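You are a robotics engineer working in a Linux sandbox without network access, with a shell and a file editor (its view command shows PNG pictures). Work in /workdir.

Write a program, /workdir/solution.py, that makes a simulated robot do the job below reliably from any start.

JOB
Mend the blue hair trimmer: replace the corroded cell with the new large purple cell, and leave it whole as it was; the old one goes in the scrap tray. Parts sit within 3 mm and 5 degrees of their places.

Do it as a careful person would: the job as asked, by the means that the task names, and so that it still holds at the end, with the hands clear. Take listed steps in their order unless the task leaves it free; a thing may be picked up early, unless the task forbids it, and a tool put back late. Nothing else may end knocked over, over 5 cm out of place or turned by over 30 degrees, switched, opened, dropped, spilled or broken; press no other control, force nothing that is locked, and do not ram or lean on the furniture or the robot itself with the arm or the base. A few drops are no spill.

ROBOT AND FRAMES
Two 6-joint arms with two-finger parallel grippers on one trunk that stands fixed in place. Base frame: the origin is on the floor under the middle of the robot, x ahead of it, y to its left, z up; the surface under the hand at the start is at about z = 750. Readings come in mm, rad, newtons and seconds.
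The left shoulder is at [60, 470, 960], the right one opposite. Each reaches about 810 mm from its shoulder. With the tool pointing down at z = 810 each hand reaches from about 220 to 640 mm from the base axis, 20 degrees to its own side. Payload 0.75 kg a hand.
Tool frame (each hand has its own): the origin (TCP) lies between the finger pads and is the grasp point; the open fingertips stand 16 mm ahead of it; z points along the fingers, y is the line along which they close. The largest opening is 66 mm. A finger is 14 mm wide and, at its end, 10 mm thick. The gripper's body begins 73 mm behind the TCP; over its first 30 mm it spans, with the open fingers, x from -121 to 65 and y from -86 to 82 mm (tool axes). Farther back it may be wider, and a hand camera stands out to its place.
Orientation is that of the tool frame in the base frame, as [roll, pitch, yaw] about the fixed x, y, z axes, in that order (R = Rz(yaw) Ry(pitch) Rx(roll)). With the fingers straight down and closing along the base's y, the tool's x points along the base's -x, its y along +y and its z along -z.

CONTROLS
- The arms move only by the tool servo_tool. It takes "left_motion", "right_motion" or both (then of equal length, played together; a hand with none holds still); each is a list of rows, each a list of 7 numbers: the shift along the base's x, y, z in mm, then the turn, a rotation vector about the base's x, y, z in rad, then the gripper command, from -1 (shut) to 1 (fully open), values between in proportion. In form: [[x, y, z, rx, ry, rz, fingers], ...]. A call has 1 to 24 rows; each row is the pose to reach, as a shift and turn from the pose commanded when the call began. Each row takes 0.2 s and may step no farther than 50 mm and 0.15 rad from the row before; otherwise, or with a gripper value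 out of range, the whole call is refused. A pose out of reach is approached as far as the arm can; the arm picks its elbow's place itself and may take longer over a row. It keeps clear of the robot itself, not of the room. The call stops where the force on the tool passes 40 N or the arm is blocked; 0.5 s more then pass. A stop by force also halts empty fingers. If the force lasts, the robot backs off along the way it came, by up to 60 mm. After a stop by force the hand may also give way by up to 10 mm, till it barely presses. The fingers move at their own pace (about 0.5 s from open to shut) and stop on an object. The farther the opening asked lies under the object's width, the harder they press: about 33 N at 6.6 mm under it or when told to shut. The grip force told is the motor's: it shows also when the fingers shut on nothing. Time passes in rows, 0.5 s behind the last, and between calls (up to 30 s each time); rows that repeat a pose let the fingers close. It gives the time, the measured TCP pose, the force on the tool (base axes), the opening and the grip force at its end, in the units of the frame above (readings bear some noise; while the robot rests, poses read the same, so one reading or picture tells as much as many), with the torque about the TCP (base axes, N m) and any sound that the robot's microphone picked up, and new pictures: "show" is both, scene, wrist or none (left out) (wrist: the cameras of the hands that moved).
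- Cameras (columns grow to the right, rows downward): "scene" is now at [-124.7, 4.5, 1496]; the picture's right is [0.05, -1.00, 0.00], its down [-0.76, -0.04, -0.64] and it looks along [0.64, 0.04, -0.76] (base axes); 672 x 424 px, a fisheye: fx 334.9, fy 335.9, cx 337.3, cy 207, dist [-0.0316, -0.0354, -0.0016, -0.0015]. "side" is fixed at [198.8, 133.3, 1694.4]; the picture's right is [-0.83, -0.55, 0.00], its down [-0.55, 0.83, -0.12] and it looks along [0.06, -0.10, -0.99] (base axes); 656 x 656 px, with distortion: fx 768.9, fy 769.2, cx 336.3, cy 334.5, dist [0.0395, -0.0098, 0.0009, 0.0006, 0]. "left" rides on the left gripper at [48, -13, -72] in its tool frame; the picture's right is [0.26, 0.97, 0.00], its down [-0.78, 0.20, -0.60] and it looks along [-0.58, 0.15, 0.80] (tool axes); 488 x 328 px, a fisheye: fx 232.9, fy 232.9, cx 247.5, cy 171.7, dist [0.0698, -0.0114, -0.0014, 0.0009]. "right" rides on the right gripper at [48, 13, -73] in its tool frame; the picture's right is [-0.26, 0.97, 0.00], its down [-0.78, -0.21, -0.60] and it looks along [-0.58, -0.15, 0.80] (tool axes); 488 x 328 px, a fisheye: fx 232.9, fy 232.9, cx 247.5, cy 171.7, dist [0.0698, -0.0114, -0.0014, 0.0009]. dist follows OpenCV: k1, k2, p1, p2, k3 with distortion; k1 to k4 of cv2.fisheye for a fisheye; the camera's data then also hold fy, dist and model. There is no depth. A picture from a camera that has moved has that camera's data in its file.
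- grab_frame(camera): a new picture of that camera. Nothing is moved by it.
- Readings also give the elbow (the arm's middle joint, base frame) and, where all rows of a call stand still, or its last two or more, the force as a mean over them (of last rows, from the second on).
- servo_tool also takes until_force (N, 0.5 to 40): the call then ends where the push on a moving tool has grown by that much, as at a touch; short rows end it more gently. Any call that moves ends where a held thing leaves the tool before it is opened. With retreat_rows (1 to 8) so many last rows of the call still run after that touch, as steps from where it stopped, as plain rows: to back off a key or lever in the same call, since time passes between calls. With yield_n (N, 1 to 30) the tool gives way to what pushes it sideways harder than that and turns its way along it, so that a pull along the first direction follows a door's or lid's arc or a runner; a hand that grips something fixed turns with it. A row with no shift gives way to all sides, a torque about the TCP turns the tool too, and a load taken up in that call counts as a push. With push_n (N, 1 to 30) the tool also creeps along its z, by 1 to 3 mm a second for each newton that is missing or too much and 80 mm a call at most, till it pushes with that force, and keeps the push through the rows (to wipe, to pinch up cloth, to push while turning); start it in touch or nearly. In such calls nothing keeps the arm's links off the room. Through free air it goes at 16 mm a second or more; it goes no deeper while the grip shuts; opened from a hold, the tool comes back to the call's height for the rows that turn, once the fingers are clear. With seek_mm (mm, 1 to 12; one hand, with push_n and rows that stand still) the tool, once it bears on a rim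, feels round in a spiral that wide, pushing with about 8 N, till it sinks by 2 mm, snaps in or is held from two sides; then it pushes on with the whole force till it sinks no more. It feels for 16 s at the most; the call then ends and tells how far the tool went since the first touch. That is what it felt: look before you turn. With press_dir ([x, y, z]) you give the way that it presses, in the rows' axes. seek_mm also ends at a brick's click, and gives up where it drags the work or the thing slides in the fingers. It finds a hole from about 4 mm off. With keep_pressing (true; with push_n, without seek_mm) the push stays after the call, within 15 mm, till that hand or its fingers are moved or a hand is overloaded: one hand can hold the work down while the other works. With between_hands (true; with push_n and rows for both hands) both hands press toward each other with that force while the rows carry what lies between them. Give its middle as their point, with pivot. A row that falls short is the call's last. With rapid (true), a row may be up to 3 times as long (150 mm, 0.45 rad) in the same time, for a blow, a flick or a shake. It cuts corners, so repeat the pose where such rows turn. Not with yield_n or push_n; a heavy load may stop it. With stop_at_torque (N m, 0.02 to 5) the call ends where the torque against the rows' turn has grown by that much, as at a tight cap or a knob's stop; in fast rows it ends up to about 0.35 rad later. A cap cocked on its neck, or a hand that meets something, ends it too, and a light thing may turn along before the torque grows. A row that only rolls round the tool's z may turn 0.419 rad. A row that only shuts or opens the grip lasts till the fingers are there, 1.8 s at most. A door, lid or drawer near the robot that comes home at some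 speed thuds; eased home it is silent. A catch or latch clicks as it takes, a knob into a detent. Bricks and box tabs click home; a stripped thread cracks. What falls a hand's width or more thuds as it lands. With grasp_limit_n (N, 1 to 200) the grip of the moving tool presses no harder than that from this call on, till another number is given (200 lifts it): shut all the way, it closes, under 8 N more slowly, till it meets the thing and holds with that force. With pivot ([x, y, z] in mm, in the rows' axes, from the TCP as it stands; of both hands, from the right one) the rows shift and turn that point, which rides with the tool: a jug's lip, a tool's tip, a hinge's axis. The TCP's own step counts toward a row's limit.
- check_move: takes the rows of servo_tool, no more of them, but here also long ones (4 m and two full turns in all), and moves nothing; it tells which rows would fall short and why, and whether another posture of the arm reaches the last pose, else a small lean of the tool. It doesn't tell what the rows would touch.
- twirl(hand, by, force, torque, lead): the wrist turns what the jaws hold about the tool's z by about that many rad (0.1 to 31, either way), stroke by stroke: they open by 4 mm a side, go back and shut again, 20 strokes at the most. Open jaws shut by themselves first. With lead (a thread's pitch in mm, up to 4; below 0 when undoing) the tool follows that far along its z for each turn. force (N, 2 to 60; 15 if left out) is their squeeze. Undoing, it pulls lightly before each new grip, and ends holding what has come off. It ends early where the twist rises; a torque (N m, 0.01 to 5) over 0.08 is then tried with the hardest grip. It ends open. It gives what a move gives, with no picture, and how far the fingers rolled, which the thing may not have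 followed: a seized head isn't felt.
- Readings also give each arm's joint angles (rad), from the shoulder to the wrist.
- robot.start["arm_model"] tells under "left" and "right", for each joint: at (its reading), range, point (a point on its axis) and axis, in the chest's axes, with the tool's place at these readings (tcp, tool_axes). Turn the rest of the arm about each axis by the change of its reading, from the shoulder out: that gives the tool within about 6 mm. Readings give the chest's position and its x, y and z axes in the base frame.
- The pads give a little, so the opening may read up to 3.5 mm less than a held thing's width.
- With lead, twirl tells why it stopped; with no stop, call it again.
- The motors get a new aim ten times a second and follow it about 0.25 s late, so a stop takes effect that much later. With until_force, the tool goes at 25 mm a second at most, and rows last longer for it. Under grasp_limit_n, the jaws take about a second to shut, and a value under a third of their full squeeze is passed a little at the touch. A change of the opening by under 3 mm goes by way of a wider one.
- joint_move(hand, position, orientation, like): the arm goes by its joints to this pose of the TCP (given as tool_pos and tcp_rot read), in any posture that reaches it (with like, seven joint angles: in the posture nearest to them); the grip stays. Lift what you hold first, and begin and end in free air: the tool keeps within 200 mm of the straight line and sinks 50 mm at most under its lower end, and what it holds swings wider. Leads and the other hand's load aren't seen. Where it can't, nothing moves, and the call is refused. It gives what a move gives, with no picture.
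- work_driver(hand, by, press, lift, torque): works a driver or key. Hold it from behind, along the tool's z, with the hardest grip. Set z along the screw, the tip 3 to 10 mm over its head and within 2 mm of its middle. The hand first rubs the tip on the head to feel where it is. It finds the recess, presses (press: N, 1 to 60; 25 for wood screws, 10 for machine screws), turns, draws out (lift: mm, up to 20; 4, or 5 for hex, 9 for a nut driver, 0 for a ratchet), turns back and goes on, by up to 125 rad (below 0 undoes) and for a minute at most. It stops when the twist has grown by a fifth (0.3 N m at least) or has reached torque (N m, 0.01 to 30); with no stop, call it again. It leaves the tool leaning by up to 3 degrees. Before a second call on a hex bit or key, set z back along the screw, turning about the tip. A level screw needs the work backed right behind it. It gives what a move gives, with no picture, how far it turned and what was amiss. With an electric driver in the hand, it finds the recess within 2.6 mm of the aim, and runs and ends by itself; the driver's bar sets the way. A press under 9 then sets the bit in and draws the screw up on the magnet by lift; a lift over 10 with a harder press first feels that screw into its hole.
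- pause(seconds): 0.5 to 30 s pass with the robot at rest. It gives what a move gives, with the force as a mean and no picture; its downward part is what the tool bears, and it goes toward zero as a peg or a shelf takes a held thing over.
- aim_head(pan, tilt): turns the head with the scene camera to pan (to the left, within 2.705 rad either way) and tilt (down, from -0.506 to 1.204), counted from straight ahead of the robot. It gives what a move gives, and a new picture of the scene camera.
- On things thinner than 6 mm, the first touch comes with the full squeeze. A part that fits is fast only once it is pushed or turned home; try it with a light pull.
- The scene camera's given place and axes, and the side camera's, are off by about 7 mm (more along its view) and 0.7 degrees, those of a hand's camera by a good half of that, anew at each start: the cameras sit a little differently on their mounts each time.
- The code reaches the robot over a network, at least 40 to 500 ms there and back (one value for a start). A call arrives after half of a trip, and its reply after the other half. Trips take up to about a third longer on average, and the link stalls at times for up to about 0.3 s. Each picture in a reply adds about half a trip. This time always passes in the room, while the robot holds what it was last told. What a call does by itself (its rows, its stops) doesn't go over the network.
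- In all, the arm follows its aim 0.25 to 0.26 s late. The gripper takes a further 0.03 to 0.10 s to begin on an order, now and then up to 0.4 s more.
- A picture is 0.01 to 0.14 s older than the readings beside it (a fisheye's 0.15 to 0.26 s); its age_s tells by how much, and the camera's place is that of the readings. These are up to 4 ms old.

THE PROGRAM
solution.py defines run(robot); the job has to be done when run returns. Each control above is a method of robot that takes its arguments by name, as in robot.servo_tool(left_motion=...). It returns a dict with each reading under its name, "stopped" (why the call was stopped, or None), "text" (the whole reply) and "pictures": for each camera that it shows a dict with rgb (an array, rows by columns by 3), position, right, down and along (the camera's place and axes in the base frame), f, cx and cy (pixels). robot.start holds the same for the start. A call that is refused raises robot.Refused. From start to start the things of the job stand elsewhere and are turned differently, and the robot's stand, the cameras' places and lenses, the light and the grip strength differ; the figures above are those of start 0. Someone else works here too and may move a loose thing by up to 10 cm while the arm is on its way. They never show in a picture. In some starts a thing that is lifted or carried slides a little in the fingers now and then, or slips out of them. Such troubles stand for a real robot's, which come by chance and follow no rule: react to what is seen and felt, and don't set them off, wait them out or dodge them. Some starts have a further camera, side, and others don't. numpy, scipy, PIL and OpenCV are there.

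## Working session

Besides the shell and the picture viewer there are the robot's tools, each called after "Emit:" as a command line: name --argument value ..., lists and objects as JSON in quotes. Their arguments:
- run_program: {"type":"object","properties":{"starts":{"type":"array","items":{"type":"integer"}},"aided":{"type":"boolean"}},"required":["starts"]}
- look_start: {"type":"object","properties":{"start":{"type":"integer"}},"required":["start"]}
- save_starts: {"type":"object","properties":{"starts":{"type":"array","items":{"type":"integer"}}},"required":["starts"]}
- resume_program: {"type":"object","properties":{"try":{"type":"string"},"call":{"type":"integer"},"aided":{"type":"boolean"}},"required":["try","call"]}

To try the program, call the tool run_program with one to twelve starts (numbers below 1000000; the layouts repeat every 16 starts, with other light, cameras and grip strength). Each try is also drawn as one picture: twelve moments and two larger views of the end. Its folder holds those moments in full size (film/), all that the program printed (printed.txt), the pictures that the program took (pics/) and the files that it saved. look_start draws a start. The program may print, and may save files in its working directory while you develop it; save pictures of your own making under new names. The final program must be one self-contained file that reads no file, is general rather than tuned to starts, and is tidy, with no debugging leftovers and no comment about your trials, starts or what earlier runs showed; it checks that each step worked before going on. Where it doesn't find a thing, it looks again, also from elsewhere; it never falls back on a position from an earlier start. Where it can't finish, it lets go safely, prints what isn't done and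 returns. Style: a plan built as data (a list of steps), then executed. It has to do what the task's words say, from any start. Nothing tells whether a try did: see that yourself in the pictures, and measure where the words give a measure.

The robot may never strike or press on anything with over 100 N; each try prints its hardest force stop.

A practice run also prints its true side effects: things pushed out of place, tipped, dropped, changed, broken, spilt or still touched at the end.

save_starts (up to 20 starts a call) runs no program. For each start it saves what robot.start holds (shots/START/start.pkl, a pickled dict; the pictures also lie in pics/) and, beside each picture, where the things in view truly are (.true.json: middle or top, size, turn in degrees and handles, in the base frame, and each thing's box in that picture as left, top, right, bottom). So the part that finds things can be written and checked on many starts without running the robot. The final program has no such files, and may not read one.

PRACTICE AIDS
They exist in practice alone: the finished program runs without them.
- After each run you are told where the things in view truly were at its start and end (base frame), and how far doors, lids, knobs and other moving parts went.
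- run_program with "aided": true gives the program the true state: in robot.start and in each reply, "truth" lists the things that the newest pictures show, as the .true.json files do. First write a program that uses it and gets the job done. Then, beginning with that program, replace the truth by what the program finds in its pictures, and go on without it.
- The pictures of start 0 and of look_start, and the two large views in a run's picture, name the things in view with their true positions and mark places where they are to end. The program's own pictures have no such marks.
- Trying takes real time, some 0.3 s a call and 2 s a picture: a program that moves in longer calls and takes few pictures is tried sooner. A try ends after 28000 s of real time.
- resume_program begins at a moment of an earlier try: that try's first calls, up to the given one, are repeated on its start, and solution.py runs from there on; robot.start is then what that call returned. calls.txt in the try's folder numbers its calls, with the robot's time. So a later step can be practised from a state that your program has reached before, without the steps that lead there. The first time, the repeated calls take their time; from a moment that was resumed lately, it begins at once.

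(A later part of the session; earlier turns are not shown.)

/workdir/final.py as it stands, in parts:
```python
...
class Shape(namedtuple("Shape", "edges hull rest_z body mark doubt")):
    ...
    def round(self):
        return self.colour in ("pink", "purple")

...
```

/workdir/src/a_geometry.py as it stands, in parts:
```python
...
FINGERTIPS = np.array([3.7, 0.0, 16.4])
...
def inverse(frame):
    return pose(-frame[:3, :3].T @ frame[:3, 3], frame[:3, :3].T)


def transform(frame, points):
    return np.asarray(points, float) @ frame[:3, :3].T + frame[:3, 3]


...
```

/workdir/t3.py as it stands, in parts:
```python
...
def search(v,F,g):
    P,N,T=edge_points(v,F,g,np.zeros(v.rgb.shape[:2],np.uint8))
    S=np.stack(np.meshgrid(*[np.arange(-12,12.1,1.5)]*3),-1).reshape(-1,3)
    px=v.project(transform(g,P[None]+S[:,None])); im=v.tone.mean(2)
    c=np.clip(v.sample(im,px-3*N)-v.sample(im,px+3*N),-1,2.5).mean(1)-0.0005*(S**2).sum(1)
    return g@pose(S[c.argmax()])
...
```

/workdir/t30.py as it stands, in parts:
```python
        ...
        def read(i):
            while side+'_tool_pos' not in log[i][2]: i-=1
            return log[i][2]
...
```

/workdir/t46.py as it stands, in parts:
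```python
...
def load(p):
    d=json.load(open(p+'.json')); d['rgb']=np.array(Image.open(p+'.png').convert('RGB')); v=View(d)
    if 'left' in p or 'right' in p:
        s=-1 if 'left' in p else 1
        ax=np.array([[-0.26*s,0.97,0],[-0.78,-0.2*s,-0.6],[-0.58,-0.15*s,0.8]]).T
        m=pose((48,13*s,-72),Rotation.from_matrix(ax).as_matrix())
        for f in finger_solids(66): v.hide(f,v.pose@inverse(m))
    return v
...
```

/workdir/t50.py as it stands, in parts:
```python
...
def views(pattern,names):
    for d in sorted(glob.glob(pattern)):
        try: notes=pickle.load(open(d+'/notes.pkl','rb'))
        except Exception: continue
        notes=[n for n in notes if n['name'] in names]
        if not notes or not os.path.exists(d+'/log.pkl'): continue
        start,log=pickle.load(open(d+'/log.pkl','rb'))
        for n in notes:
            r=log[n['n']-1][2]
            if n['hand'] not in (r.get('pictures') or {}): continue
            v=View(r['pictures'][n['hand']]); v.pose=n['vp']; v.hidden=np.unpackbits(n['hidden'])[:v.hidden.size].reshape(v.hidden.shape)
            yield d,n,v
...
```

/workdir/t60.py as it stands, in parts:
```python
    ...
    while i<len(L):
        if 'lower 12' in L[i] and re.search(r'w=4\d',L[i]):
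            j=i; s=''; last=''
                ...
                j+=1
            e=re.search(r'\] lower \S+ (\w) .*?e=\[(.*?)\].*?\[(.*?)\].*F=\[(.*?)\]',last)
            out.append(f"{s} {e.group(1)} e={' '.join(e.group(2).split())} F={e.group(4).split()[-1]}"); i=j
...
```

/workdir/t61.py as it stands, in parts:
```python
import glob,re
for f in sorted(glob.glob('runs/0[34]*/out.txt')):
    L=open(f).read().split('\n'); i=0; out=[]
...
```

```bash
cd /workdir; cat > t62.py <<'EOF'
import glob,re,collections
C=collections.Counter(); H=collections.Counter()
for f in sorted(glob.glob('runs/0[234]*/out.txt')):
    L=open(f).read().split('\n')
    for i,l in enumerate(L):
        if '!!' in l:
            m=re.search(r"heard: ([^']*)",l)
            if m: H[m.group(1)]+=1
        if '] pull 45' in l:
            seg=L[max(i-8,0):i+1]; k='cover' if re.search(r'w=4\d',l) else 'cell'
            pop=any('pop' in s for s in seg); C[k,pop]+=1
            if not pop: print(f,l[:110])
print(C,H)
EOF
python t62.py
cat > solution.py <<'EOF'
def run(robot):
    def show(tag):
        r=robot.grab_frame(camera='scene')
        print(tag,r.get('heard'),[(t['name'][6:20],t['centre'],t.get('yaw'),t.get('tilt')) for t in r.get('truth',[]) if any(k in t['name'] for k in ('shell','cover','purple')) and 'centre' in t])
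    s=robot.start; print(s['text'][-300:])
    r=robot.servo_tool(right_motion=[[3,3,10,0,0,0,-1],[6,6,20,0,0,0,-1],[9,9,30,0,0,0,-1],[12,12,40,0,0,0,-1],[15,15,50,0,0,0,-1],[15,15,60,0,0,0,-1],[15,15,80,0,0,0,-1]]); print(r.get('heard'),r['right_tool_pos'],r['right_force'])
    show('lifted')
    r=robot.servo_tool(right_motion=[[0,0,d,0,0,0,-1] for d in (40,-0,40,0,40,0,40,0)],rapid=True); print(r.get('heard'),r['right_tool_pos'],r['right_force'])
    show('shaken')
    for dz in (-15,-15,-15,-15,-15,-10,-10,-8):
        r=robot.servo_tool(right_motion=[[0,0,dz,0,0,0,-1]]*3); print(r.get('heard'),r['right_tool_pos'],r['right_force'])
    show('down')
EOF
```

```text
runs/030_start1/out.txt [123] pull 45.0 r t=187.1 e=[ 0.4 -0.5 41.7] [-0.2 -0.7  0.2] F=[-1.   0.3 -3.1] w=44.9 m=0.33
runs/030_start15/out.txt [72] pull 45.0 r t=102.7 e=[ 6.8 -5.3  3.8] [-0.9 -3.  -0.5] F=[-22.    5.9 -19.6] w=45.1 m=0.18
runs/030_start8/out.txt [131] pull 45.0 r t=231.8 e=[ 0.4  1.1 42.9] [ 0.  -0.3  0.1] F=[-2.7  0.5 -3.2] w=45.1 m=0.30
runs/034_start10/out.txt [75] pull 45.0 r t=110.1 e=[ 0.1  0.7 43.5] [0.3 0.1 0.1] F=[-1.7 -0.1 -2.9] w=45.2 m=0.34
runs/035_start58/out.txt [327] pull 45.0 r t=560.7 e=[ 0.7  0.5 43.6] [ 0.3 -0.4  0.1] F=[-0.2  0.  -3.7] w=44.7 m=0.34
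runs/039_start49/out.txt [201] pull 45.0 r t=261.6 e=[ 1.2  0.5 39.9] [-0.1 -0.5  0. ] F=[-3.9  3.  -3.2] w=45.2 m=0.24
runs/039_start49/out.txt [330] pull 45.0 r t=436.2 e=[ 1.7 -0.7 39.1] [-0.2 -0.8 -0.1] F=[-0.7  0.4 -3.2] w=45.1 m=0.23
runs/039_start51/out.txt [385] pull 45.0 r t=523.2 e=[ 0.5  0.1 44.6] [ 0.2 -0.2  0.3] F=[-0.8 -0.9 -4.2] w=44.8 m=0.54
runs/039_start52/out.txt [244] pull 45.0 r t=348.2 e=[ 1.   0.7 42.7] [ 0.3 -0.2  0.1] F=[-0.6  0.1 -2.8] w=45.0 m=0.21
runs/039_start52/out.txt [476] pull 45.0 r t=686.5 e=[ 0.4 -0.  42.4] [ 0.2 -0.4  0.1] F=[-0.4  0.4 -3.2] w=44.9 m=0.01
runs/039_start55/out.txt [199] pull 45.0 r t=296.1 e=[ 1.2 -0.1 39.6] [-0.2 -0.4  0.4] F=[-2.2  0.  -3. ] w=45.0 m=0.14
runs/039_start55/out.txt [299] pull 45.0 r t=440.3 e=[ 1.3 -0.5 44. ] [ 0.1 -0.4  0.1] F=[-0.7  1.1 -3.8] w=45.1 m=0.06
runs/039_start55/out.txt [451] pull 45.0 r t=693.8 e=[ 1.3  0.5 40.7] [-0.1 -0.4 -0.1] F=[-1.6  0.1 -3.9] w=44.7 m=0.29
runs/039_start57/out.txt [188] pull 45.0 r t=260.0 e=[-0.   0.3 43.2] [ 0.1 -0.3  0.2] F=[-0.4 -0.4 -4.1] w=44.8 m=0.26
runs/039_start58/out.txt [225] pull 45.0 r t=382.6 e=[ 0.  -0.7 42.6] [ 0.1 -0.3  0.3] F=[-0.7  0.4 -3.2] w=44.9 m=0.43
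runs/039_start58/out.txt [442] pull 45.0 r t=731.6 e=[ 1.7 -1.6 40.3] [-0.3 -0.6  0.5] F=[-1.7  0.9 -3.1] w=44.8 m=0.44
runs/039_start58/out.txt [603] pull 45.0 r t=1016.6 e=[-0.7 -1.  43.2] [ 0.  -0.   0.4] F=[-1.6  0.1 -3.1] w=44.8 m=0.43
runs/040_start50/out.txt [77] pull 45.0 r t=160.5 e=[ 7.3 -8.2  3.4] [-2.1 -3.4 -0.3] F=[-16.    7.2 -18.6] w=44.5 m=0.24
runs/040_start58/out.txt [469] pull 45.0 r t=808.5 e=[ 0.9  1.2 44.8] [ 0.3 -0.  -0.1] F=[-0.3 -0.6 -2.8] w=44.9 m=0.26
runs/040_start59/out.txt [373] pull 45.0 r t=669.6 e=[ 0.8  0.1 42.2] [ 0.3 -0.4  0. ] F=[ 0.6  0.1 -2.1] w=44.8 m=0.36
runs/041_start59/out.txt [248] pull 45.0 r t=522.1 e=[ 1.4 -0.6 43.1] [ 0.1 -0.1  0.3] F=[-1.4  0.3 -3.6] w=16.7 m=0.05
runs/041_start61/out.txt [140] pull 45.0 r t=253.4 e=[ 0.1  0.3 44.3] [ 0.1 -0.2  0.4] F=[-0.5  0.2 -3.3] w=16.8 m=0.56
Counter({('cover', True): 105, ('cell', True): 59, ('cover', False): 20, ('cell', False): 2}) Counter({'pop': 188, 'snap': 150, 'thud': 2, 'thud, thud, thud': 1})
```

Emit:
resume_program --try "047_start113" --call 271 --aided true

```text
start 113: the program ran to its end; ended at 461 s after 13 calls; force stops 0; side effects: tr body is still touched; tr cover is still touched; picture: runs/050_start113/film.png
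truly, at the start (base frame, mm): large trimmer shell middle [475.0, 71.0, 764.0], turned -90.0 degrees; large purple cell middle [374.0, 96.0, 759.0], turned 171.0 degrees; blue trimmer cover middle [475.0, 54.0, 769.0], turned -90.0 degrees; scrap tray top [380.0, -185.0, 754.0], turned -90.0 degrees; scrap tray middle [380.0, -185.0, 762.0], turned -90.0 degrees; new parts tray middle [375.0, 220.0, 756.0], turned -90.0 degrees; flux brush middle [568.0, -253.0, 754.0], turned -92.0 degrees; battery cell middle [605.0, -80.0, 759.0], turned 180.0 degrees; battery cell middle [605.0, -38.0, 759.0], turned 180.0 degrees; spare cell tray middle [605.0, -40.0, 754.0], turned 90.0 degrees; brass wool pot middle [634.0, -168.0, 766.0], turned 90.0 degrees; battery cell middle [605.0, 4.0, 759.0], turned 180.0 degrees; flux tin lid middle [634.0, -248.0, 768.0], turned 90.0 degrees; flux tin middle [634.0, -248.0, 761.0], turned 90.0 degrees; cell charger plug middle [625.0, 327.0, 806.0], turned 0.0 degrees; cell charger cord middle [634.0, 235.0, 757.0]
truly, at the end (base frame, mm): large trimmer shell middle [465.0, 50.0, 764.0], turned -105.0 degrees; blue trimmer cover middle [461.0, 33.0, 770.0], turned -105.0 degrees; corroded cell middle [384.0, -181.0, 763.0], turned 90.0 degrees; scrap tray top [380.0, -185.0, 754.0], turned -90.0 degrees; battery cell middle [605.0, 4.0, 759.0], turned 180.0 degrees; battery cell middle [605.0, -38.0, 759.0], turned 180.0 degrees; spare cell tray middle [605.0, -40.0, 754.0], turned 90.0 degrees; battery cell middle [605.0, -80.0, 759.0], turned 180.0 degrees; new parts tray middle [375.0, 220.0, 756.0], turned -90.0 degrees; charger button middle [658.0, 120.0, 775.0], slid to -0.0 (shut 0.0, open 1.0); cell charger middle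 [670.0, 90.0, 768.0], turned -90.0 degrees; scrap tray middle [380.0, -185.0, 762.0], turned -90.0 degrees; cell charger spring contact middle [687.0, 112.0, 780.0], slid to -0.6 (shut -1.0, open 2.0); brass wool pot middle [634.0, -168.0, 766.0], turned 90.0 degrees; cell charger cord middle [634.0, 235.0, 757.0]; cell tester middle [725.0, -35.0, 764.0], turned -90.0 degrees
truly, parts that move: charger button slides from 0 (shut) to 1 (open) mm: -0 at the start, -0 to -0 on the way, -0 at the end; cell charger spring contact slides from -1 (shut) to 2 (open) mm: -0.6 at the start, -0.6 to -0.6 on the way, -0.6 at the end
ngles: [0.838, 0.909, 0.0, 1.133, 0.326, 0.702, 2.471]
right_elbow: [241.8, -265.7, 1096.6]
right joints allow a turn about the tool's z of: [0.524, -5.411]
chest position: [-0.2, 0.2, 959.9]
chest axes: [[1.0, 0.0, 0.0002], [0.0, 1.0, -0.0001], [-0.0002, 0.0001, 1.0]]
head pan, tilt: [0.098, 0.951]
None [446.5, 11.1, 802.8] [1.1, 1.5, -4.9]
lifted None [('trimmer shell', [451.0, 31.0, 783.0], -105.0, 3), ('rimmer cover', [447.0, 15.0, 790.0], -105.0, 3)]
None [451.9, 15.8, 827.9] [1.9, 1.1, -0.2]
shaken None [('trimmer shell', [456.0, 36.0, 807.0], -105.0, 1), ('rimmer cover', [452.0, 19.0, 813.0], -105.0, 1)]
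None [452.5, 17.0, 816.3] [0.2, 0.6, -0.3]
None [452.5, 17.0, 800.9] [0.8, 0.7, 1.4]
None [451.9, 16.5, 785.3] [0.4, -0.4, -0.4]
None [454.3, 19.9, 782.9] [-4.2, -4.4, 12.0]
None [457.9, 24.0, 782.5] [-6.4, -7.6, 20.2]
None [460.0, 26.8, 781.8] [-6.9, -8.1, 24.8]
None [461.4, 28.5, 773.9] [-4.5, -6.0, 23.1]
None [462.1, 29.6, 772.0] [-8.6, -11.3, 28.8]
down None [('trimmer shell', [465.0, 50.0, 764.0], -105.0, 1), ('rimmer cover', [461.0, 33.0, 770.0], -105.0, 1)]
```

```bash
cd /workdir; grep -n "FINGERTIPS =\|def fingertips_at" -A3 src/a_geometry.py; cat > t63.py <<'EOF'
from dev import *
import re
rows=[]
for f in sorted(glob.glob('runs/0[34]*/out.txt')):
    d=os.path.dirname(f)
    if not os.path.exists(d+'/notes.pkl') or d[5:8] in('030','040'): continue
    notes=pickle.load(open(d+'/notes.pkl','rb')); L=open(f).read().split('\n'); i=0; k=0
    while i<len(L):
        if 'plan' in L[i]: k=0
        if 'lower 12' in L[i] and re.search(r'w=4\d',L[i]):
            n=int(L[i][1:L[i].index(']')]); j=i; s=0; last=''; pr=0
            while j<len(L) and ('lower' in L[j] or 'press' in L[j] or '!!' in L[j]):
                if 'snap' in L[j]: s=1
                elif 'press' in L[j]: pr+=1
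                elif 'lower' in L[j]: last=L[j]
                j+=1
            nt=[x for x in notes if x['held'] and x['n']<=n][-1]; T=inverse(nt['mount']@nt['seen'])
            tips=[transform(T,(x,y,16.0)) for x in (-1.5,8.9) for y in (-22.3,22.3)]
            e=re.search(r'\] lower \S+ (\w) .*?e=\[(.*?)\].*?\[(.*?)\]',last)
            if pr: rows.append((round(min(t[2] for t in tips),1),s,k,d[5:],e.group(1),np.round(transform(T,FINGERTIPS),1).tolist(),round(T[0,2],2),round(np.degrees(T[2,1]),1),e.group(2),e.group(3)))
            i=j; k+=1
        else: i+=1
for r in sorted(rows):
    if r[2]==0: print(*r)
EOF
python t63.py | cut -c1-130
```

```text
16:FINGERTIPS = np.array([3.7, 0.0, 16.4])
17-
18-
19-class Failure(Exception):
--
56:def fingertips_at(position, heading, lean):
57-    """Like `tool_pose`, for the fingers' ends instead of the grasp point."""
58-    return tool_pose(position, heading, lean) @ pose(-FINGERTIPS)
59-
12.1 0 0 039_start49 r [13.4, 0.0, 14.2] -0.43 -0.5 -1.4 -0.1  1.6 -0.2  0.5 -0.2
12.6 0 0 039_start59 r [13.3, -0.2, 15.0] -0.44 -1.3 -2.3  0.8  3.  0.4 0.4 0. 
12.8 0 0 039_start49 l [12.0, 0.1, 15.0] 0.43 -0.9 -0.1 -0.5  1.6 -0.2  0.2 -0.1
12.8 0 0 039_start52 r [12.0, -0.1, 15.2] -0.43 -1.3 -0.7  0.4  1.3 -0.1  0.3 -0.2
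13.0 0 0 035_start55 l [12.3, -0.1, 15.0] 0.43 -0.2 -0.4 -1.6  1.7 -0.1  0.1  0.2
13.1 0 0 039_start51 r [12.3, -0.1, 14.2] -0.24 -0.5 -0.7  0.5  2.   0.1  0.2 -0.1
13.1 1 0 035_start54 r [11.3, -0.3, 14.9] -0.26 -2.0 -0.2  0.6  1.8 -0.2  0.2 -0.4
13.3 1 0 044_start98 r [12.5, 0.1, 15.2] -0.43 0.0 -0.1  0.5  0.1  0.2 -0.1 -0. 
13.4 0 0 035_start59 r [11.4, -0.1, 15.6] -0.44 -0.9 -0.9  0.2  1.7 -0.2  0.3  0. 
13.4 0 0 044_start104 r [11.8, -0.2, 15.6] -0.43 -0.8 -1.9  0.3  1.8  0.   0.5 -0.1
13.5 1 0 041_start61 r [11.0, -0.1, 14.4] -0.25 -0.1 -0.9 -0.1  1.1 0.1 0.2 0. 
13.6 0 0 039_start55 r [12.0, -0.1, 16.0] -0.43 -1.3 -0.3  0.7  1.5 0.1 0.1 0. 
13.6 0 0 044_start102 r [12.2, -0.2, 15.4] -0.26 -2.1 -1.7  0.4  6.1  0.2  0.5 -0.1
13.7 1 0 035_start56 r [12.3, -0.1, 16.0] -0.43 -0.9 -2.  -0.2  1.8 -0.1  0.3 -0.2
13.7 1 0 035_start58 r [11.8, 0.1, 14.7] -0.25 -0.2 0.2 0.3 1.4  0.3  0.  -0.1
13.7 1 0 044_start103 l [13.1, -0.1, 14.8] 0.28 -0.3  0.1 -1.   0.6 -0.1  0.1  0. 
13.8 1 0 035_start53 r [12.5, 0.1, 14.7] -0.24 -0.0 -0.4  0.7  3.2  0.1  0.2 -0.3
13.8 1 0 044_start101 r [11.7, 0.1, 14.9] -0.25 -0.4 -0.7  0.6  0.9 -0.1  0.3 -0.4
13.9 0 0 041_start59 l [11.9, 0.2, 15.0] -0.25 0.5 2.6 0.9 1.7  0.3 -0.4 -0. 
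13.9 1 0 039_start49 l [12.8, 0.1, 15.2] 0.25 -1.1  0.6  0.2 -0.7 -0.   0.1  0.2
14.0 0 0 041_start61 r [13.5, -0.1, 15.0] -0.24 0.2 -0.5 -0.5 -0.1 -0.1  0.2  0. 
14.0 1 0 035_start50 r [12.6, -0.1, 16.0] -0.43 -0.3 0.1 0.  1.6  0.   0.  -0.3
14.0 1 0 044_start97 r [12.4, -0.0, 15.2] -0.25 -0.6  0.1 -0.2 -1.   0.2 -0.2 -0.2
14.1 1 0 039_start51 r [11.7, -0.0, 15.0] -0.25 -0.2 0.  0.7 2.9  0.2  0.2 -0.2
14.1 1 0 044_start105 r [11.0, -0.1, 16.4] -0.44 -1.0 -0.7  0.7  1.1  0.   0.  -0.1
14.2 0 0 039_start55 r [11.7, -0.1, 16.4] -0.43 -0.9 -0.9  2.3  2.8  0.4  0.3 -0. 
14.3 1 0 035_start52 r [11.5, -0.0, 15.5] -0.25 -0.7  0.  -0.3  0.5 0.1 0.1 0.2
14.3 1 0 048_start113 l [11.3, 0.0, 15.2] 0.24 -0.3 0.4 0.3 0.1  0.  -0.1  0.3
14.4 1 0 045_start99 r [11.9, -0.1, 15.6] -0.26 -0.7 0.5 0.4 1.9 -0.2 -0.2 -0.2
14.5 1 0 035_start48 r [13.4, -0.1, 15.5] -0.25 -0.4  0.4  0.  -1.3 -0.   0.  -0.2
14.5 1 0 039_start50 l [10.5, -0.1, 15.4] 0.24 -0.0 -1.2 -0.9  1.4 -0.3  0.4  0.3
14.5 1 0 039_start59 r [12.1, -0.1, 16.8] -0.44 -1.2 -2.2  0.4  2.8 -0.   0.6 -0. 
14.5 1 0 043_start69 r [37.1, -0.2, 15.5] -0.24 -0.3  0.5 -0.2  0.9 -0.1 -0.1 -0.2
14.5 1 0 045_start97 r [11.2, -0.1, 15.4] -0.25 0.1 -1.3 -0.2  1.4 -0.2  0.4 -0.1
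14.6 0 0 039_start49 l [12.8, 0.1, 15.9] 0.25 -1.0 -0.4 -1.8  2.1 -0.3 -0.1 -0.1
14.6 1 0 043_start68 r [13.1, 0.1, 14.3] 0.01 -0.1  1.7 -1.2 -0.7 -0.1 -0.1  0.1
14.6 1 0 046_start60 l [12.1, 0.3, 15.8] -0.24 1.0  0.1 -0.2  0.2 -0.3  0.2 -0.2
14.7 1 0 041_start50 l [11.7, -0.1, 15.9] 0.25 -0.7 -0.1  0.4  0.1 0.1 0.2 0.2
14.8 0 0 039_start50 r [-11.7, 0.1, 16.5] -0.37 0.4 -0.7  0.6  2.7  0.   0.3 -0.1
14.8 0 0 039_start55 r [11.8, 0.0, 15.8] -0.25 0.0 -0.8  0.8  2.4 -0.1  0.1 -0.4
14.8 0 0 039_start58 r [10.9, 0.2, 15.9] -0.25 -0.5 -1.3  0.3  2.5  0.   0.4 -0.2
14.8 1 0 039_start55 r [12.2, 0.0, 15.9] -0.25 -0.6 0.4 1.4 1.2 -0.1  0.  -0.2
14.9 0 0 039_start51 r [11.6, -0.0, 15.8] -0.25 -0.0 -0.5  0.2  1.8 0.  0.1 0.1
14.9 0 0 041_start62 l [11.9, 0.1, 15.9] 0.25 -0.3  0.1 -0.4 -0.5 -0.1  0.4  0.2
14.9 1 0 035_start49 l [11.3, 0.1, 15.8] 0.24 -0.2 -0.1 -1.1  1.9 -0.2  0.1  0.1
14.9 1 0 039_start51 r [11.6, -0.0, 16.0] -0.24 -0.6 -0.2  1.4  1.2  0.3  0.3 -0.2
14.9 1 0 039_start55 l [12.7, -0.0, 17.0] 0.43 -0.3 -0.4 -1.2  1.3 -0.1  0.2  0.2
15.1 1 0 044_start100 r [11.5, 0.1, 15.1] 0.0 1.0 -0.1  1.9  1.1  0.2  0.4 -0.2
15.1 1 0 045_start106 r [11.2, 0.0, 16.1] -0.25 0.1 -0.4 -0.8 -0.3 -0.2 -0.1 -0.2
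15.3 0 0 035_start58 r [11.1, 0.1, 16.2] -0.25 0.1 -1.6  1.2  3.5 0.2 0.6 0.1
15.3 0 0 039_start58 r [11.2, 0.2, 16.3] -0.25 0.3 -1.7 -0.1  2.8 -0.   0.4 -0.1
15.3 1 0 035_start51 r [11.0, -0.1, 16.4] -0.25 -0.4 -0.7  0.8  1.9  0.4  0.1 -0.2
15.3 1 0 039_start51 r [11.2, -0.0, 15.0] 0.0 0.2 -0.2  1.2  0.7  0.3  0.1 -0. 
15.3 1 0 039_start52 r [12.0, 0.0, 16.3] -0.25 -0.3 -1.2 -0.   1.3 0.1 0.3 0.2
15.3 1 0 044_start106 r [12.0, 0.0, 16.2] -0.25 0.2 -0.1  1.1  0.6  0.1 -0.  -0.1
15.5 0 0 039_start52 r [11.6, 0.1, 15.3] 0.0 0.5  0.3 -0.4  2.2 -0.1 -0.1  0.1
15.5 1 0 039_start58 r [11.8, 0.1, 16.6] -0.25 -0.4 -0.6  0.2  1.3 0.2 0.2 0. 
15.5 1 0 044_start107 l [11.8, 0.1, 15.2] -0.0 0.3 0.1 0.5 0.3  0.2  0.1 -0. 
15.6 0 0 039_start52 r [12.3, 0.0, 15.6] -0.0 1.0 0.6 0.7 2.5  0.1 -0.2  0.2
15.7 1 0 039_start49 l [11.9, 0.2, 16.9] 0.24 -0.9 -1.1  0.4  2.3 -0.   0.1  0.1
15.8 0 0 043_start68 r [12.4, 0.0, 15.6] 0.01 0.5  0.  -0.5 -0.3 -0.3  0.1 -0.1
15.9 0 0 045_start100 r [11.5, 0.0, 16.0] 0.0 1.4 1.5 2.2 5.6  0.  -0.2  0.3
15.9 1 0 048_start119 r [12.1, -0.0, 17.1] -0.25 -0.8 -1.7 -0.2  0.9 -0.1  0.3  0.1
16.0 0 0 039_start58 r [11.3, 0.1, 16.8] -0.21 -0.3 -0.9  0.3  4.4  0.2  0.4 -0. 
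16.1 0 0 039_start52 r [12.1, 0.3, 15.8] -0.01 0.1  0.8 -0.5  2.   0.1 -0.3 -0.2
16.1 1 0 039_start59 r [12.6, -0.1, 18.1] -0.43 -0.3  0.1  0.8 -2.1 -0.  -0.1 -0.2
16.2 0 0 039_start58 r [14.4, 0.3, 17.2] -0.25 0.2 -0.9 -0.2  2.8 -0.   0.2 -0.4
16.2 1 0 044_start96 r [14.7, -0.1, 17.1] -0.24 -0.1 0.6 0.8 0.5  0.1  0.  -0.1
16.5 0 0 039_start59 l [12.9, 0.2, 16.4] 0.01 0.6  0.6 -0.7  2.2 -0.1 -0.3 -0.4
16.6 0 0 039_start57 r [15.9, -0.1, 18.5] -0.42 0.2 -1.9  1.4  2.5 0.2 0.5 0.1
17.0 1 0 039_start50 r [15.9, -0.0, 19.0] -0.44 0.2  0.2  1.  -0.4  0.1 -0.  -0. 
17.4 1 0 039_start59 r [12.0, -0.1, 19.6] -0.39 -1.6 -0.5  0.9  1.2  0.1  0.2 -0.2
17.8 0 0 041_start59 r [15.3, -0.0, 19.6] -0.41 -0.1  0.8  1.7 -0.  -0.1 -0.1 -0.5
17.9 0 0 046_start100 l [43.8, 0.1, 17.7] -0.01 0.4  2.6 -0.4  5.4  0.2 -0.5 -0.1
19.0 0 0 041_start50 r [16.2, -0.1, 20.9] -0.44 0.1 -1.3  1.1  2.2  0.1  0.4 -0.1
19.5 0 0 039_start57 r [17.9, -0.1, 20.5] -0.25 -0.1  0.2 -1.   0.4 -0.2 -0.  -0.1
19.7 1 0 035_start57 r [17.7, -0.1, 20.6] -0.23 0.1 0.2 0.2 0.6  0.1 -0.1 -0. 
21.7 1 0 043_start71 l [10.8, -0.0, 24.0] 0.44 -1.0 -0.4 -0.6  1.  -0.   0.1  0.1
```

```bash
cd /workdir; grep -H "\] see . \(loaded\|empty\|closed\|cover\) 0.\(4[0-9]\|5[0-9]\|6[0-2]\)/" runs/0{35,36,37,38,39,41,43,44,45,46,48}_*/out.txt 2>/dev/null | sed 's|runs/||; s|/out.txt:| |; s| err=.*||; s|  *| |g' | awk '{k=$1 $5; c[k]++; if(c[k]<=4) print}' | sort -k5,5 -k6,6 | cut -c1-125
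```

```text
044_start99 [43] see l closed 0.46/64 at [ 389.9 -101. 734.6] -74.1 d=[ -0.4 -13.9 -15.4] [-0.1 -0.4 0.2]
039_start57 [353] see r closed 0.54/84 at [410. -68.4 741.2] 71.9 d=[13.4 1.2 -8.8] [ 0.3 -0.8 1.2]
039_start57 [348] see r closed 0.59/83 at [400.5 -83.2 766.2] 70.4 d=[-3.7 5.2 16.2] [ 0.5 5. -0.3]
039_start57 [316] see r closed 0.61/117 at [377.6 -43.2 745.5] 69.0 d=[ 4.1 -0.3 -4.5] [-1.1 1.6 -0.4]
039_start57 [396] see r closed 0.61/83 at [415.9 -63.9 748.9] 68.3 d=[ -2.8 -15.9 -1.1] [0.2 1.2 1.2]
046_start97 [428] see r empty 0.47/134 at [422. 18. 750.4] -109.8 d=[ 24.4 -14.8 0.4] [ 1. -1.5 -3.9]
044_start96 [178] see l empty 0.56/75 at [456.6 5.2 745.8] -82.5 d=[-2. -3.4 -4.2] [-1. 0.8 2.1]
044_start99 [266] see r loaded 0.40/63 at [394.3 -93.7 753.3] -76.3 d=[-0.1 0.6 3.3] [-0.9 2.9 1.7]
044_start99 [308] see r loaded 0.42/82 at [387.6 -89.5 782.8] -73.5 d=[-5.6 -5.2 32.8] [-0.7 -2.8 4.6]
044_start99 [322] see r loaded 0.43/71 at [392.7 -88. 771.7] -78.7 d=[-6. 0.2 21.7] [-0.5 -1.9 -0.6]
046_start105 [198] see l loaded 0.47/207 at [461. -79.7 742.2] -107.2 d=[ 3.2 7.8 -7.8] [ 2.8 -0.3 0.6]
048_start119 [94] see l loaded 0.54/163 at [357.2 84.2 748.3] -138.0 d=[-1.4 -4.2 -1.7] [ 0.7 2. -1.9]
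044_start99 [294] see r loaded 0.56/92 at [394.9 -89.7 783.2] -79.9 d=[-3.9 2. 33.2] [-2.5 1.7 -1.8]
035_start59 [252] see r loaded 0.57/116 at [391.7 106.3 746.4] -100.2 d=[-3.5 5.6 -3.6] [-1.1 -0.9 1.2]
039_start59 [421] see r loaded 0.58/128 at [374.7 81. 749.9] -107.9 d=[ 4. -7.1 -0.1] [ 0.4 0.2 -1.1]
039_start59 [211] see r loaded 0.58/133 at [381.9 80.7 749.8] -106.4 d=[ 3. -5.6 -0.2] [-2.8 0.4 -0.6]
039_start59 [328] see r loaded 0.59/135 at [380.1 82.3 749.4] -106.3 d=[ 0.9 -6. -0.6] [ 0.4 0.2 -0.3]
046_start62 [119] see l loaded 0.59/177 at [416.6 11.8 744.4] -106.5 d=[ 3.8 -10.7 -5.6] [ 0.4 -0.9 -2.3]
039_start59 [112] see r loaded 0.62/138 at [389.7 80.9 755.4] -105.9 d=[ 2.7 -1.3 5.4] [-0. -2.4 0.7]
041_start59 [473] see r loaded 0.62/150 at [391.6 97.5 755.3] -97.9 d=[-4.5 -3. 5.3] [ 1.4 -0.3 0.4]
048_start119 [102] see l loaded 0.62/179 at [356.4 74.7 756.8] -137.3 d=[6.2 2.9 6.8] [-2.2 -1.1 -1.1]
044_start97 [102] see l loaded 0.62/186 at [451.4 24.5 749.1] -101.3 d=[ 3.2 -2.5 -0.9] [ 0.2 -0.1 -0.7]
035_start50 [138] see l loaded 0.62/328 at [419.7 28.5 751. ] -111.6 d=[ 0.4 -0. 1. ] [-1.3 1.1 -0.2]
```

```bash
cd /workdir && ls && wc -l src/*.py && cat src/h_hand.py
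```

```text
__pycache__
bak
build.py
cal.py
cams.pkl
cell_cases.pkl
data.py
dev.py
devsol.py
ed.py
final.py
g.sh
header.txt
kin.py
lib.py
mont.py
opar.pkl
opar2.pkl
opar3.pkl
open_cases.pkl
par.pkl
par2.pkl
pics
runs
seen.pkl
shots
shp.py
solution.py
src
start0
studies_h.pkl
t1.py
t10.py
t11.py
t12.py
t13.py
t14.py
t15.py
t16.py
t17.py
t18.py
t19.py
t2.py
t20.py
t21.py
t22.py
t3.py
t30.py
t31.py
t32.py
t33.py
t34.py
t35.py
t36.py
t37.py
t38.py
t39.py
t4.py
t40.py
t41.py
t42.py
t43.py
t44.py
t45.py
t46.py
t47.py
t48.py
t49.py
t5.py
t50.py
t51.py
t52.py
t53.py
t54.py
t55.py
t56.py
t6.py
t60.py
t61.py
t62.py
t63.py
t7.py
t8.py
t9.py
tools_list.py
tr.py
v
  185 src/a_geometry.py
   44 src/c_camera.py
  151 src/d_fit.py
  162 src/e_shapes.py
  210 src/e_top.py
   77 src/f_belief.py
  144 src/g_arm.py
  330 src/h_hand.py
  137 src/i_plan.py
  469 src/j_job.py
 1909 total


# ---------------------------------------------------------------- hands

HOVER = 80.0
CARRY_HEIGHT = 45.0
EMPTY_WIDTH = 10.0


# frame: the tool's pose in the thing's frame; opening: before closing; width: as read when holding;
# cost: how much less it is liked; roll: by how much the thing has to roll into the closing fingers;
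# route: tool poses, in the frame of the thing's goal, that turn it over on the way there.
class Grasp(namedtuple("Grasp", "frame opening width cost roll route", defaults=(0.0, 0.0, ()))):
    @property
    def aim(self):
        """The tool's pose in the thing's frame before the fingers close."""
        return turned(self.frame, (self.roll, 0, 0), transform(self.frame, FINGERTIPS - (0, 0, 4)))


class Hand(Arm):
    """An arm with its camera and with what it holds."""

    def __init__(self, rig, side):
        super().__init__(rig, side)
        self.given_mount = inverse(self.read_pose) @ View(rig.reply["pictures"][side]).pose
        self.mount, self.mount_samples = self.given_mount, []
        self.load = self.grasp = self.held = None
        outward = 1 if side == "left" else -1
        self.rest = tool_pose((270, 400 * outward, 960), -0.4 * outward)
        self.parked = False

    def send(self, commands):
        self.parked = False
        super().send(commands)
        if self.load and self.width < EMPTY_WIDTH:
            raise Failure(f"the {self.load.name} has slipped out of the fingers")

    def look(self, at_load=False):
        """A picture from the hand, with the camera's corrected pose and with what is in the way masked."""
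        view = self.rig.picture(self.side)
        if self.width > 60 and len(self.mount_samples) < 7:
            self.measure_mount(view)
        view.pose = self.pose @ self.mount
        for hand in self.rig.hands:
            if apart(self.pose, hand.pose)[0] < 200:
                for finger in finger_solids(hand.width):
                    view.hide(finger, hand.pose)
        if self.load and not at_load:
            view.hide(Solid(self.load.shape.hull), self.pose @ self.held)
        return view

    def measure_mount(self, view):
        """Where the camera really sits, from where it sees the fingertips."""
        result = best_fit(view, finger_edges(self.width), inverse(self.given_mount),
                          (4, 4, 4, 0.003, 0.003, 0.003), lattice((12, 9, 12), (1.5, 1.5, 1.5)))
        if result.share > 0.7:
            self.mount_samples.append(difference(self.given_mount, inverse(result.seen)))
            self.mount = moved(self.given_mount, np.median(self.mount_samples, axis=0))

    def match(self, view, thing, frame):
        """Fit a thing's shape to a picture near a pose."""
        tilt = self.rig.belief.tilt_doubt(self) + 0.015 + 0.1 * thing.askew
        roll = 0.001 if thing.shape.round else tilt
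        shifts = lattice((20, 20, 20 if thing.askew else 12), (2, 2, 4))
        result = best_fit(view, thing.shape.edges, inverse(view.pose) @ frame, (20, 20, 8, roll, tilt, 0.1),
                          shifts, np.radians([-7, -3.5, 0, 3.5, 7]))
        if thing.shape.round:
            other_way = fit(view, thing.shape.edges, result.seen @ END_FOR_END, (2, 2, 2, roll, 0.03, 0.03))
            result = other_way if other_way.share > result.share + 0.03 else result
        return result._replace(share=0.0, count=0) if miscoloured(view, thing.shape, result.seen) else result

    def find(self, thing, view=None, earlier=0):
        """Look for a thing where it was, then round about. Finding it also corrects the readings.

        What is found is averaged with so many earlier looks, if it agrees with them.
        """
        view = view or self.look()
        self.rig.belief.drift(self)
        best = self.match(view, thing, thing.pose)
        if best.share < 0.8 and (thing.shape.round or not thing.askew):
            for frame in itertools.chain(*sightings(view, thing.shape, within(150, thing.pose[:3, 3]), 2)):
                result = self.match(view, thing, frame)
                lead = 0.05 if apart(thing.pose, frame)[1] < 1.5 else 0.18
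                if result.share > max(best.share + lead, 0.7) and result.count > 0.7 * best.count:
                    best = result
        self.rig.note(self, view, thing, best)
        if best.share < 0.6:
            return False
        found = view.pose @ best.seen
        distance, turn = apart(thing.pose, found)
        if distance > 30 or turn > 0.25 or thing.askew:
            thing.put(found)
        thing.lost = False
        self.rig.belief.update(self, thing, found, best.information, 1 / (1 + earlier * (distance < 8)))
        return True

    def study(self, thing):
        """Work out from three sides how the cover or the closed trimmer has fallen."""
        start, views = self.pose, [self.look()]
        for angle in (0.45, -0.45):
            path = self.level_path(self.pose, turned(start, thing.pose[:3, 0] * angle, thing.pose[:3, 3]))
            if path:
                self.follow(path)
                views.append(self.look())
        thing.put(fallen_pose(views, thing.shape, thing.pose))
        return self.find(thing, views[-1])

    def track(self, thing, tolerance, sure=True):
        """See that a thing still lies within so many mm of where it was taken to be."""
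        before = thing.pose
        if not self.find(thing) and sure:
            thing.lost = True
            raise Failure(f"the {thing.name} isn't where it was")
        distance, turn = apart(before, thing.pose)
        if distance > tolerance or turn > 0.35:
            raise Failure(f"the {thing.name} lies elsewhere")

    def check_load(self):
        """Measure how the held thing sits in the fingers; False if that can't be made out."""
        view = self.look(at_load=True)
        roll = 0.001 if self.load.shape.round else 0.03
        result = best_fit(view, self.load.shape.edges, inverse(self.mount) @ self.held,
                          (10, 2, 6, roll, 0.15, 0.03), lattice((14, 2, 8), (2, 2, 2)))
        self.rig.note(self, view, self.load, result)
        if result.share >= 0.5:
            self.held = self.mount @ result.seen
        return result.share >= 0.5

    def confirm_load(self):
        if not self.check_load():
            raise Failure(f"the {self.load.name} doesn't sit in the fingers as it should")

    def hover(self, target):
        """Go, open, from anywhere to a pose over the bench."""
        self.rise()
        self.grip(FULL_OPENING)
        self.swing(target)

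    def rise(self):
        """Get clear of the things on the bench: up, then back along the fingers."""
        lacking = BENCH_Z + 52 - self.pose[2, 3]
        if lacking > 3:
            self.line(drawn_up(self.pose, lacking), step=8)
        lacking = BENCH_Z + 90 - self.pose[2, 3]
        if lacking > 10 and self.margin(backed(self.pose, lacking + 10)) > 0:
            self.line(backed(self.pose, lacking + 10))

    def park(self):
        if not self.parked:
            if self.pose[2, 3] < BENCH_Z + 140:
                self.hover(self.rest)
            self.jump(self.rest)
            self.parked = True

    def approach(self, thing, frame, opening):
        """Bring the tool to a pose in a thing's frame, looking at the thing all the way down."""
        self.hover(backed(thing.pose @ frame, HOVER))
        self.track(thing, 35)
        self.grip(opening or FULL_OPENING)
        self.line(drawn_up(thing.pose @ frame, 30))
        self.track(thing, 15)
        self.grip(opening)
        self.line(drawn_up(thing.pose @ frame, 24))
        self.settle(drawn_up(thing.pose @ frame, 22))
        self.line(thing.pose @ frame, step=6)

    def take(self, thing, grasp):
        """Close the fingers on a thing."""
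        try:
            self.approach(thing, grasp.aim, grasp.opening)
            self.track(thing, 8, sure=False)
            self.settle(thing.pose @ grasp.aim)
            self.rig.tell(self, "at grasp", thing.pose @ grasp.aim)
            if (self.pose - thing.pose @ grasp.aim)[2, 3] > 3 + 3 * thing.askew:
                raise Hindered(f"the fingers don't get round the {thing.name}")
        except Hindered:
            self.rig.snags.append(thing.pose @ grasp.aim)
            raise
        self.grip(0)
        self.rig.tell(self, "gripped", thing.pose @ grasp.aim)
        if abs(self.width - grasp.width) > 2.5:
            thing.lost = True
            raise Failure(f"the fingers didn't close on the {thing.name}")
        thing.put(thing.pose, 4)

    def adopt(self, thing, grasp):
        """From now on a thing goes with the fingers."""
        self.load, self.grasp, self.held, thing.pose = thing, grasp, inverse(grasp.frame), None

    def lift(self, thing, grasp):
        self.adopt(thing, grasp)
        self.line(raised(self.pose, CARRY_HEIGHT), step=10)
        self.check_load()

    def carry(self, place):
        """Take the held thing to a pose, keeping it level."""
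        path = self.level_path(self.pose, place @ inverse(self.held))
        if path is None:
            raise Failure(f"the {self.load.name} can't be carried there")
        self.follow(path)

    def sight(self, target, places):
        """Carry the held thing to places in the frame of another thing, and see from there where that lies."""
        for _ in range(3):
            before, seen = target.pose, 0
            for place in places:
                if self.margin(target.pose @ place @ inverse(self.held)) > 0.01:
                    self.carry(target.pose @ place)
                    seen += self.find(target, earlier=seen)
                if apart(before, target.pose)[0] > 30:
                    break
            else:
                if seen:
                    return
                break
        target.lost = True
        raise Failure(f"the {target.name} isn't where it was")

    def lower(self, place, heights, give):
        """Let the held thing down by steps until it is held up by so many mm; gives its height over a pose."""
        target = place @ inverse(self.held)
        for height in heights:
            self.line(raised(target, height), step=8)
            self.rig.tell(self, f"lower {height}", target)
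            if self.pose[2, 3] - target[2, 3] - height > give + 3 * (self.reading("force")[2] < 3):
                break
        return self.pose[2, 3] - target[2, 3]

    def push_home(self, most_force):
        """Press down harder and harder, until a step past the snap or up to so many newtons."""
        for _ in range(most_force // 4):
            snapped = self.rig.snapped
            self.press(4)
            self.rig.tell(self, "press", self.pose)
            if snapped:
                break

    def let_go(self, clearance=12.0):
        """Stop pressing, open by so many mm, and rise."""
        self.load = None
        self.relax()
        self.grip(min(max(self.opening, self.width + clearance), FULL_OPENING))
        self.rise()

    def put_down(self, goal, askew=False):
        """Bring the held thing to a pose and leave it there; it lies askew if that isn't on the bench."""
        try:
            if self.grasp.route and not askew:
                self.turn_over(goal)
            else:
                self.set_down(goal, askew)
        except Hindered:
            self.rig.taken.append(goal[:2, 3])
            raise

    def set_down(self, goal, askew):
        """Let the held thing down until it rests, let go, and see it lie there."""
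        thing = self.load
        self.carry(raised(goal, CARRY_HEIGHT))
        measured = self.check_load()
        heights = (14, 7, 3, -1, -5, -9, -13)
        height = self.lower(goal, heights if measured else (35, 28, 21) + heights, 3)
        if measured and height > 11 + 4 * len(self.rig.taken):
            self.line(raised(goal @ inverse(self.held), CARRY_HEIGHT))
            raise Hindered(f"something is in the way of the {thing.name}")
        thing.lost = not measured or height > 11
        thing.askew = askew or thing.lost
        thing.put(goal, 5)
        self.let_go()
        if not thing.lost:
            self.track(thing, 50)

    def turn_over(self, goal):
        """Lead the held cover along the route that lays it the right way up."""
        cover, tools = self.load, [goal @ tool for tool in self.grasp.route]
        self.carry(tools[0] @ self.held)
        self.follow(tools[1:])
        self.rig.tell(self, "turned over", tools[-1])
        cover.askew = cover.lost = True
        cover.put(goal)
        self.let_go()

    def shove(self, thing, touch, way, force):
        """Move the shut fingertips a level way from a pose at a thing, pressing down with so many newtons."""
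        self.approach(thing, touch, 0)
        self.settle(thing.pose @ touch)
        thing.lost = True
        self.press(force)
        end = self.pose[:3, 3] + way
        for _ in range(2):
            rest = (end - self.pose[:3, 3]) * (1, 1, 0)
            self.send([shifted(self.command, rest * share) for share in np.linspace(0, 1, int(norm(rest) / 4) + 2)])
        self.rig.tell(self, "dragged", shifted(thing.pose @ touch, way))
        self.let_go()
        thing.put(shifted(thing.pose, way))


class Rig:
    """The robot, its latest readings, and what it has heard and felt.

    snapped: whether the part being worked on is snapped in, by the sounds; taken: places where something was in
    the way of a held thing; snags: tool poses that a hand didn't get to.
    """

    def __init__(self, robot):
        self.robot = robot
        self.reply = robot.start
        self.snapped = True
        self.taken, self.snags = [], []
        self.belief = Belief()
        self.hands = [Hand(self, "left"), Hand(self, "right")]

    def call(self, name, **arguments):
        self.reply = self.listen(getattr(self.robot, name)(**arguments))
        return self.reply

    def picture(self, camera):
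        return View(self.listen(self.robot.grab_frame(camera=camera))["pictures"][camera])

    def listen(self, reply):
        heard = str(reply.get("heard"))
        if "snap" in heard or "pop" in heard:
            self.snapped = heard.rfind("snap") > heard.rfind("pop")
        return reply

    def note(self, *details):
        pass

    def tell(self, *details):
        pass
```

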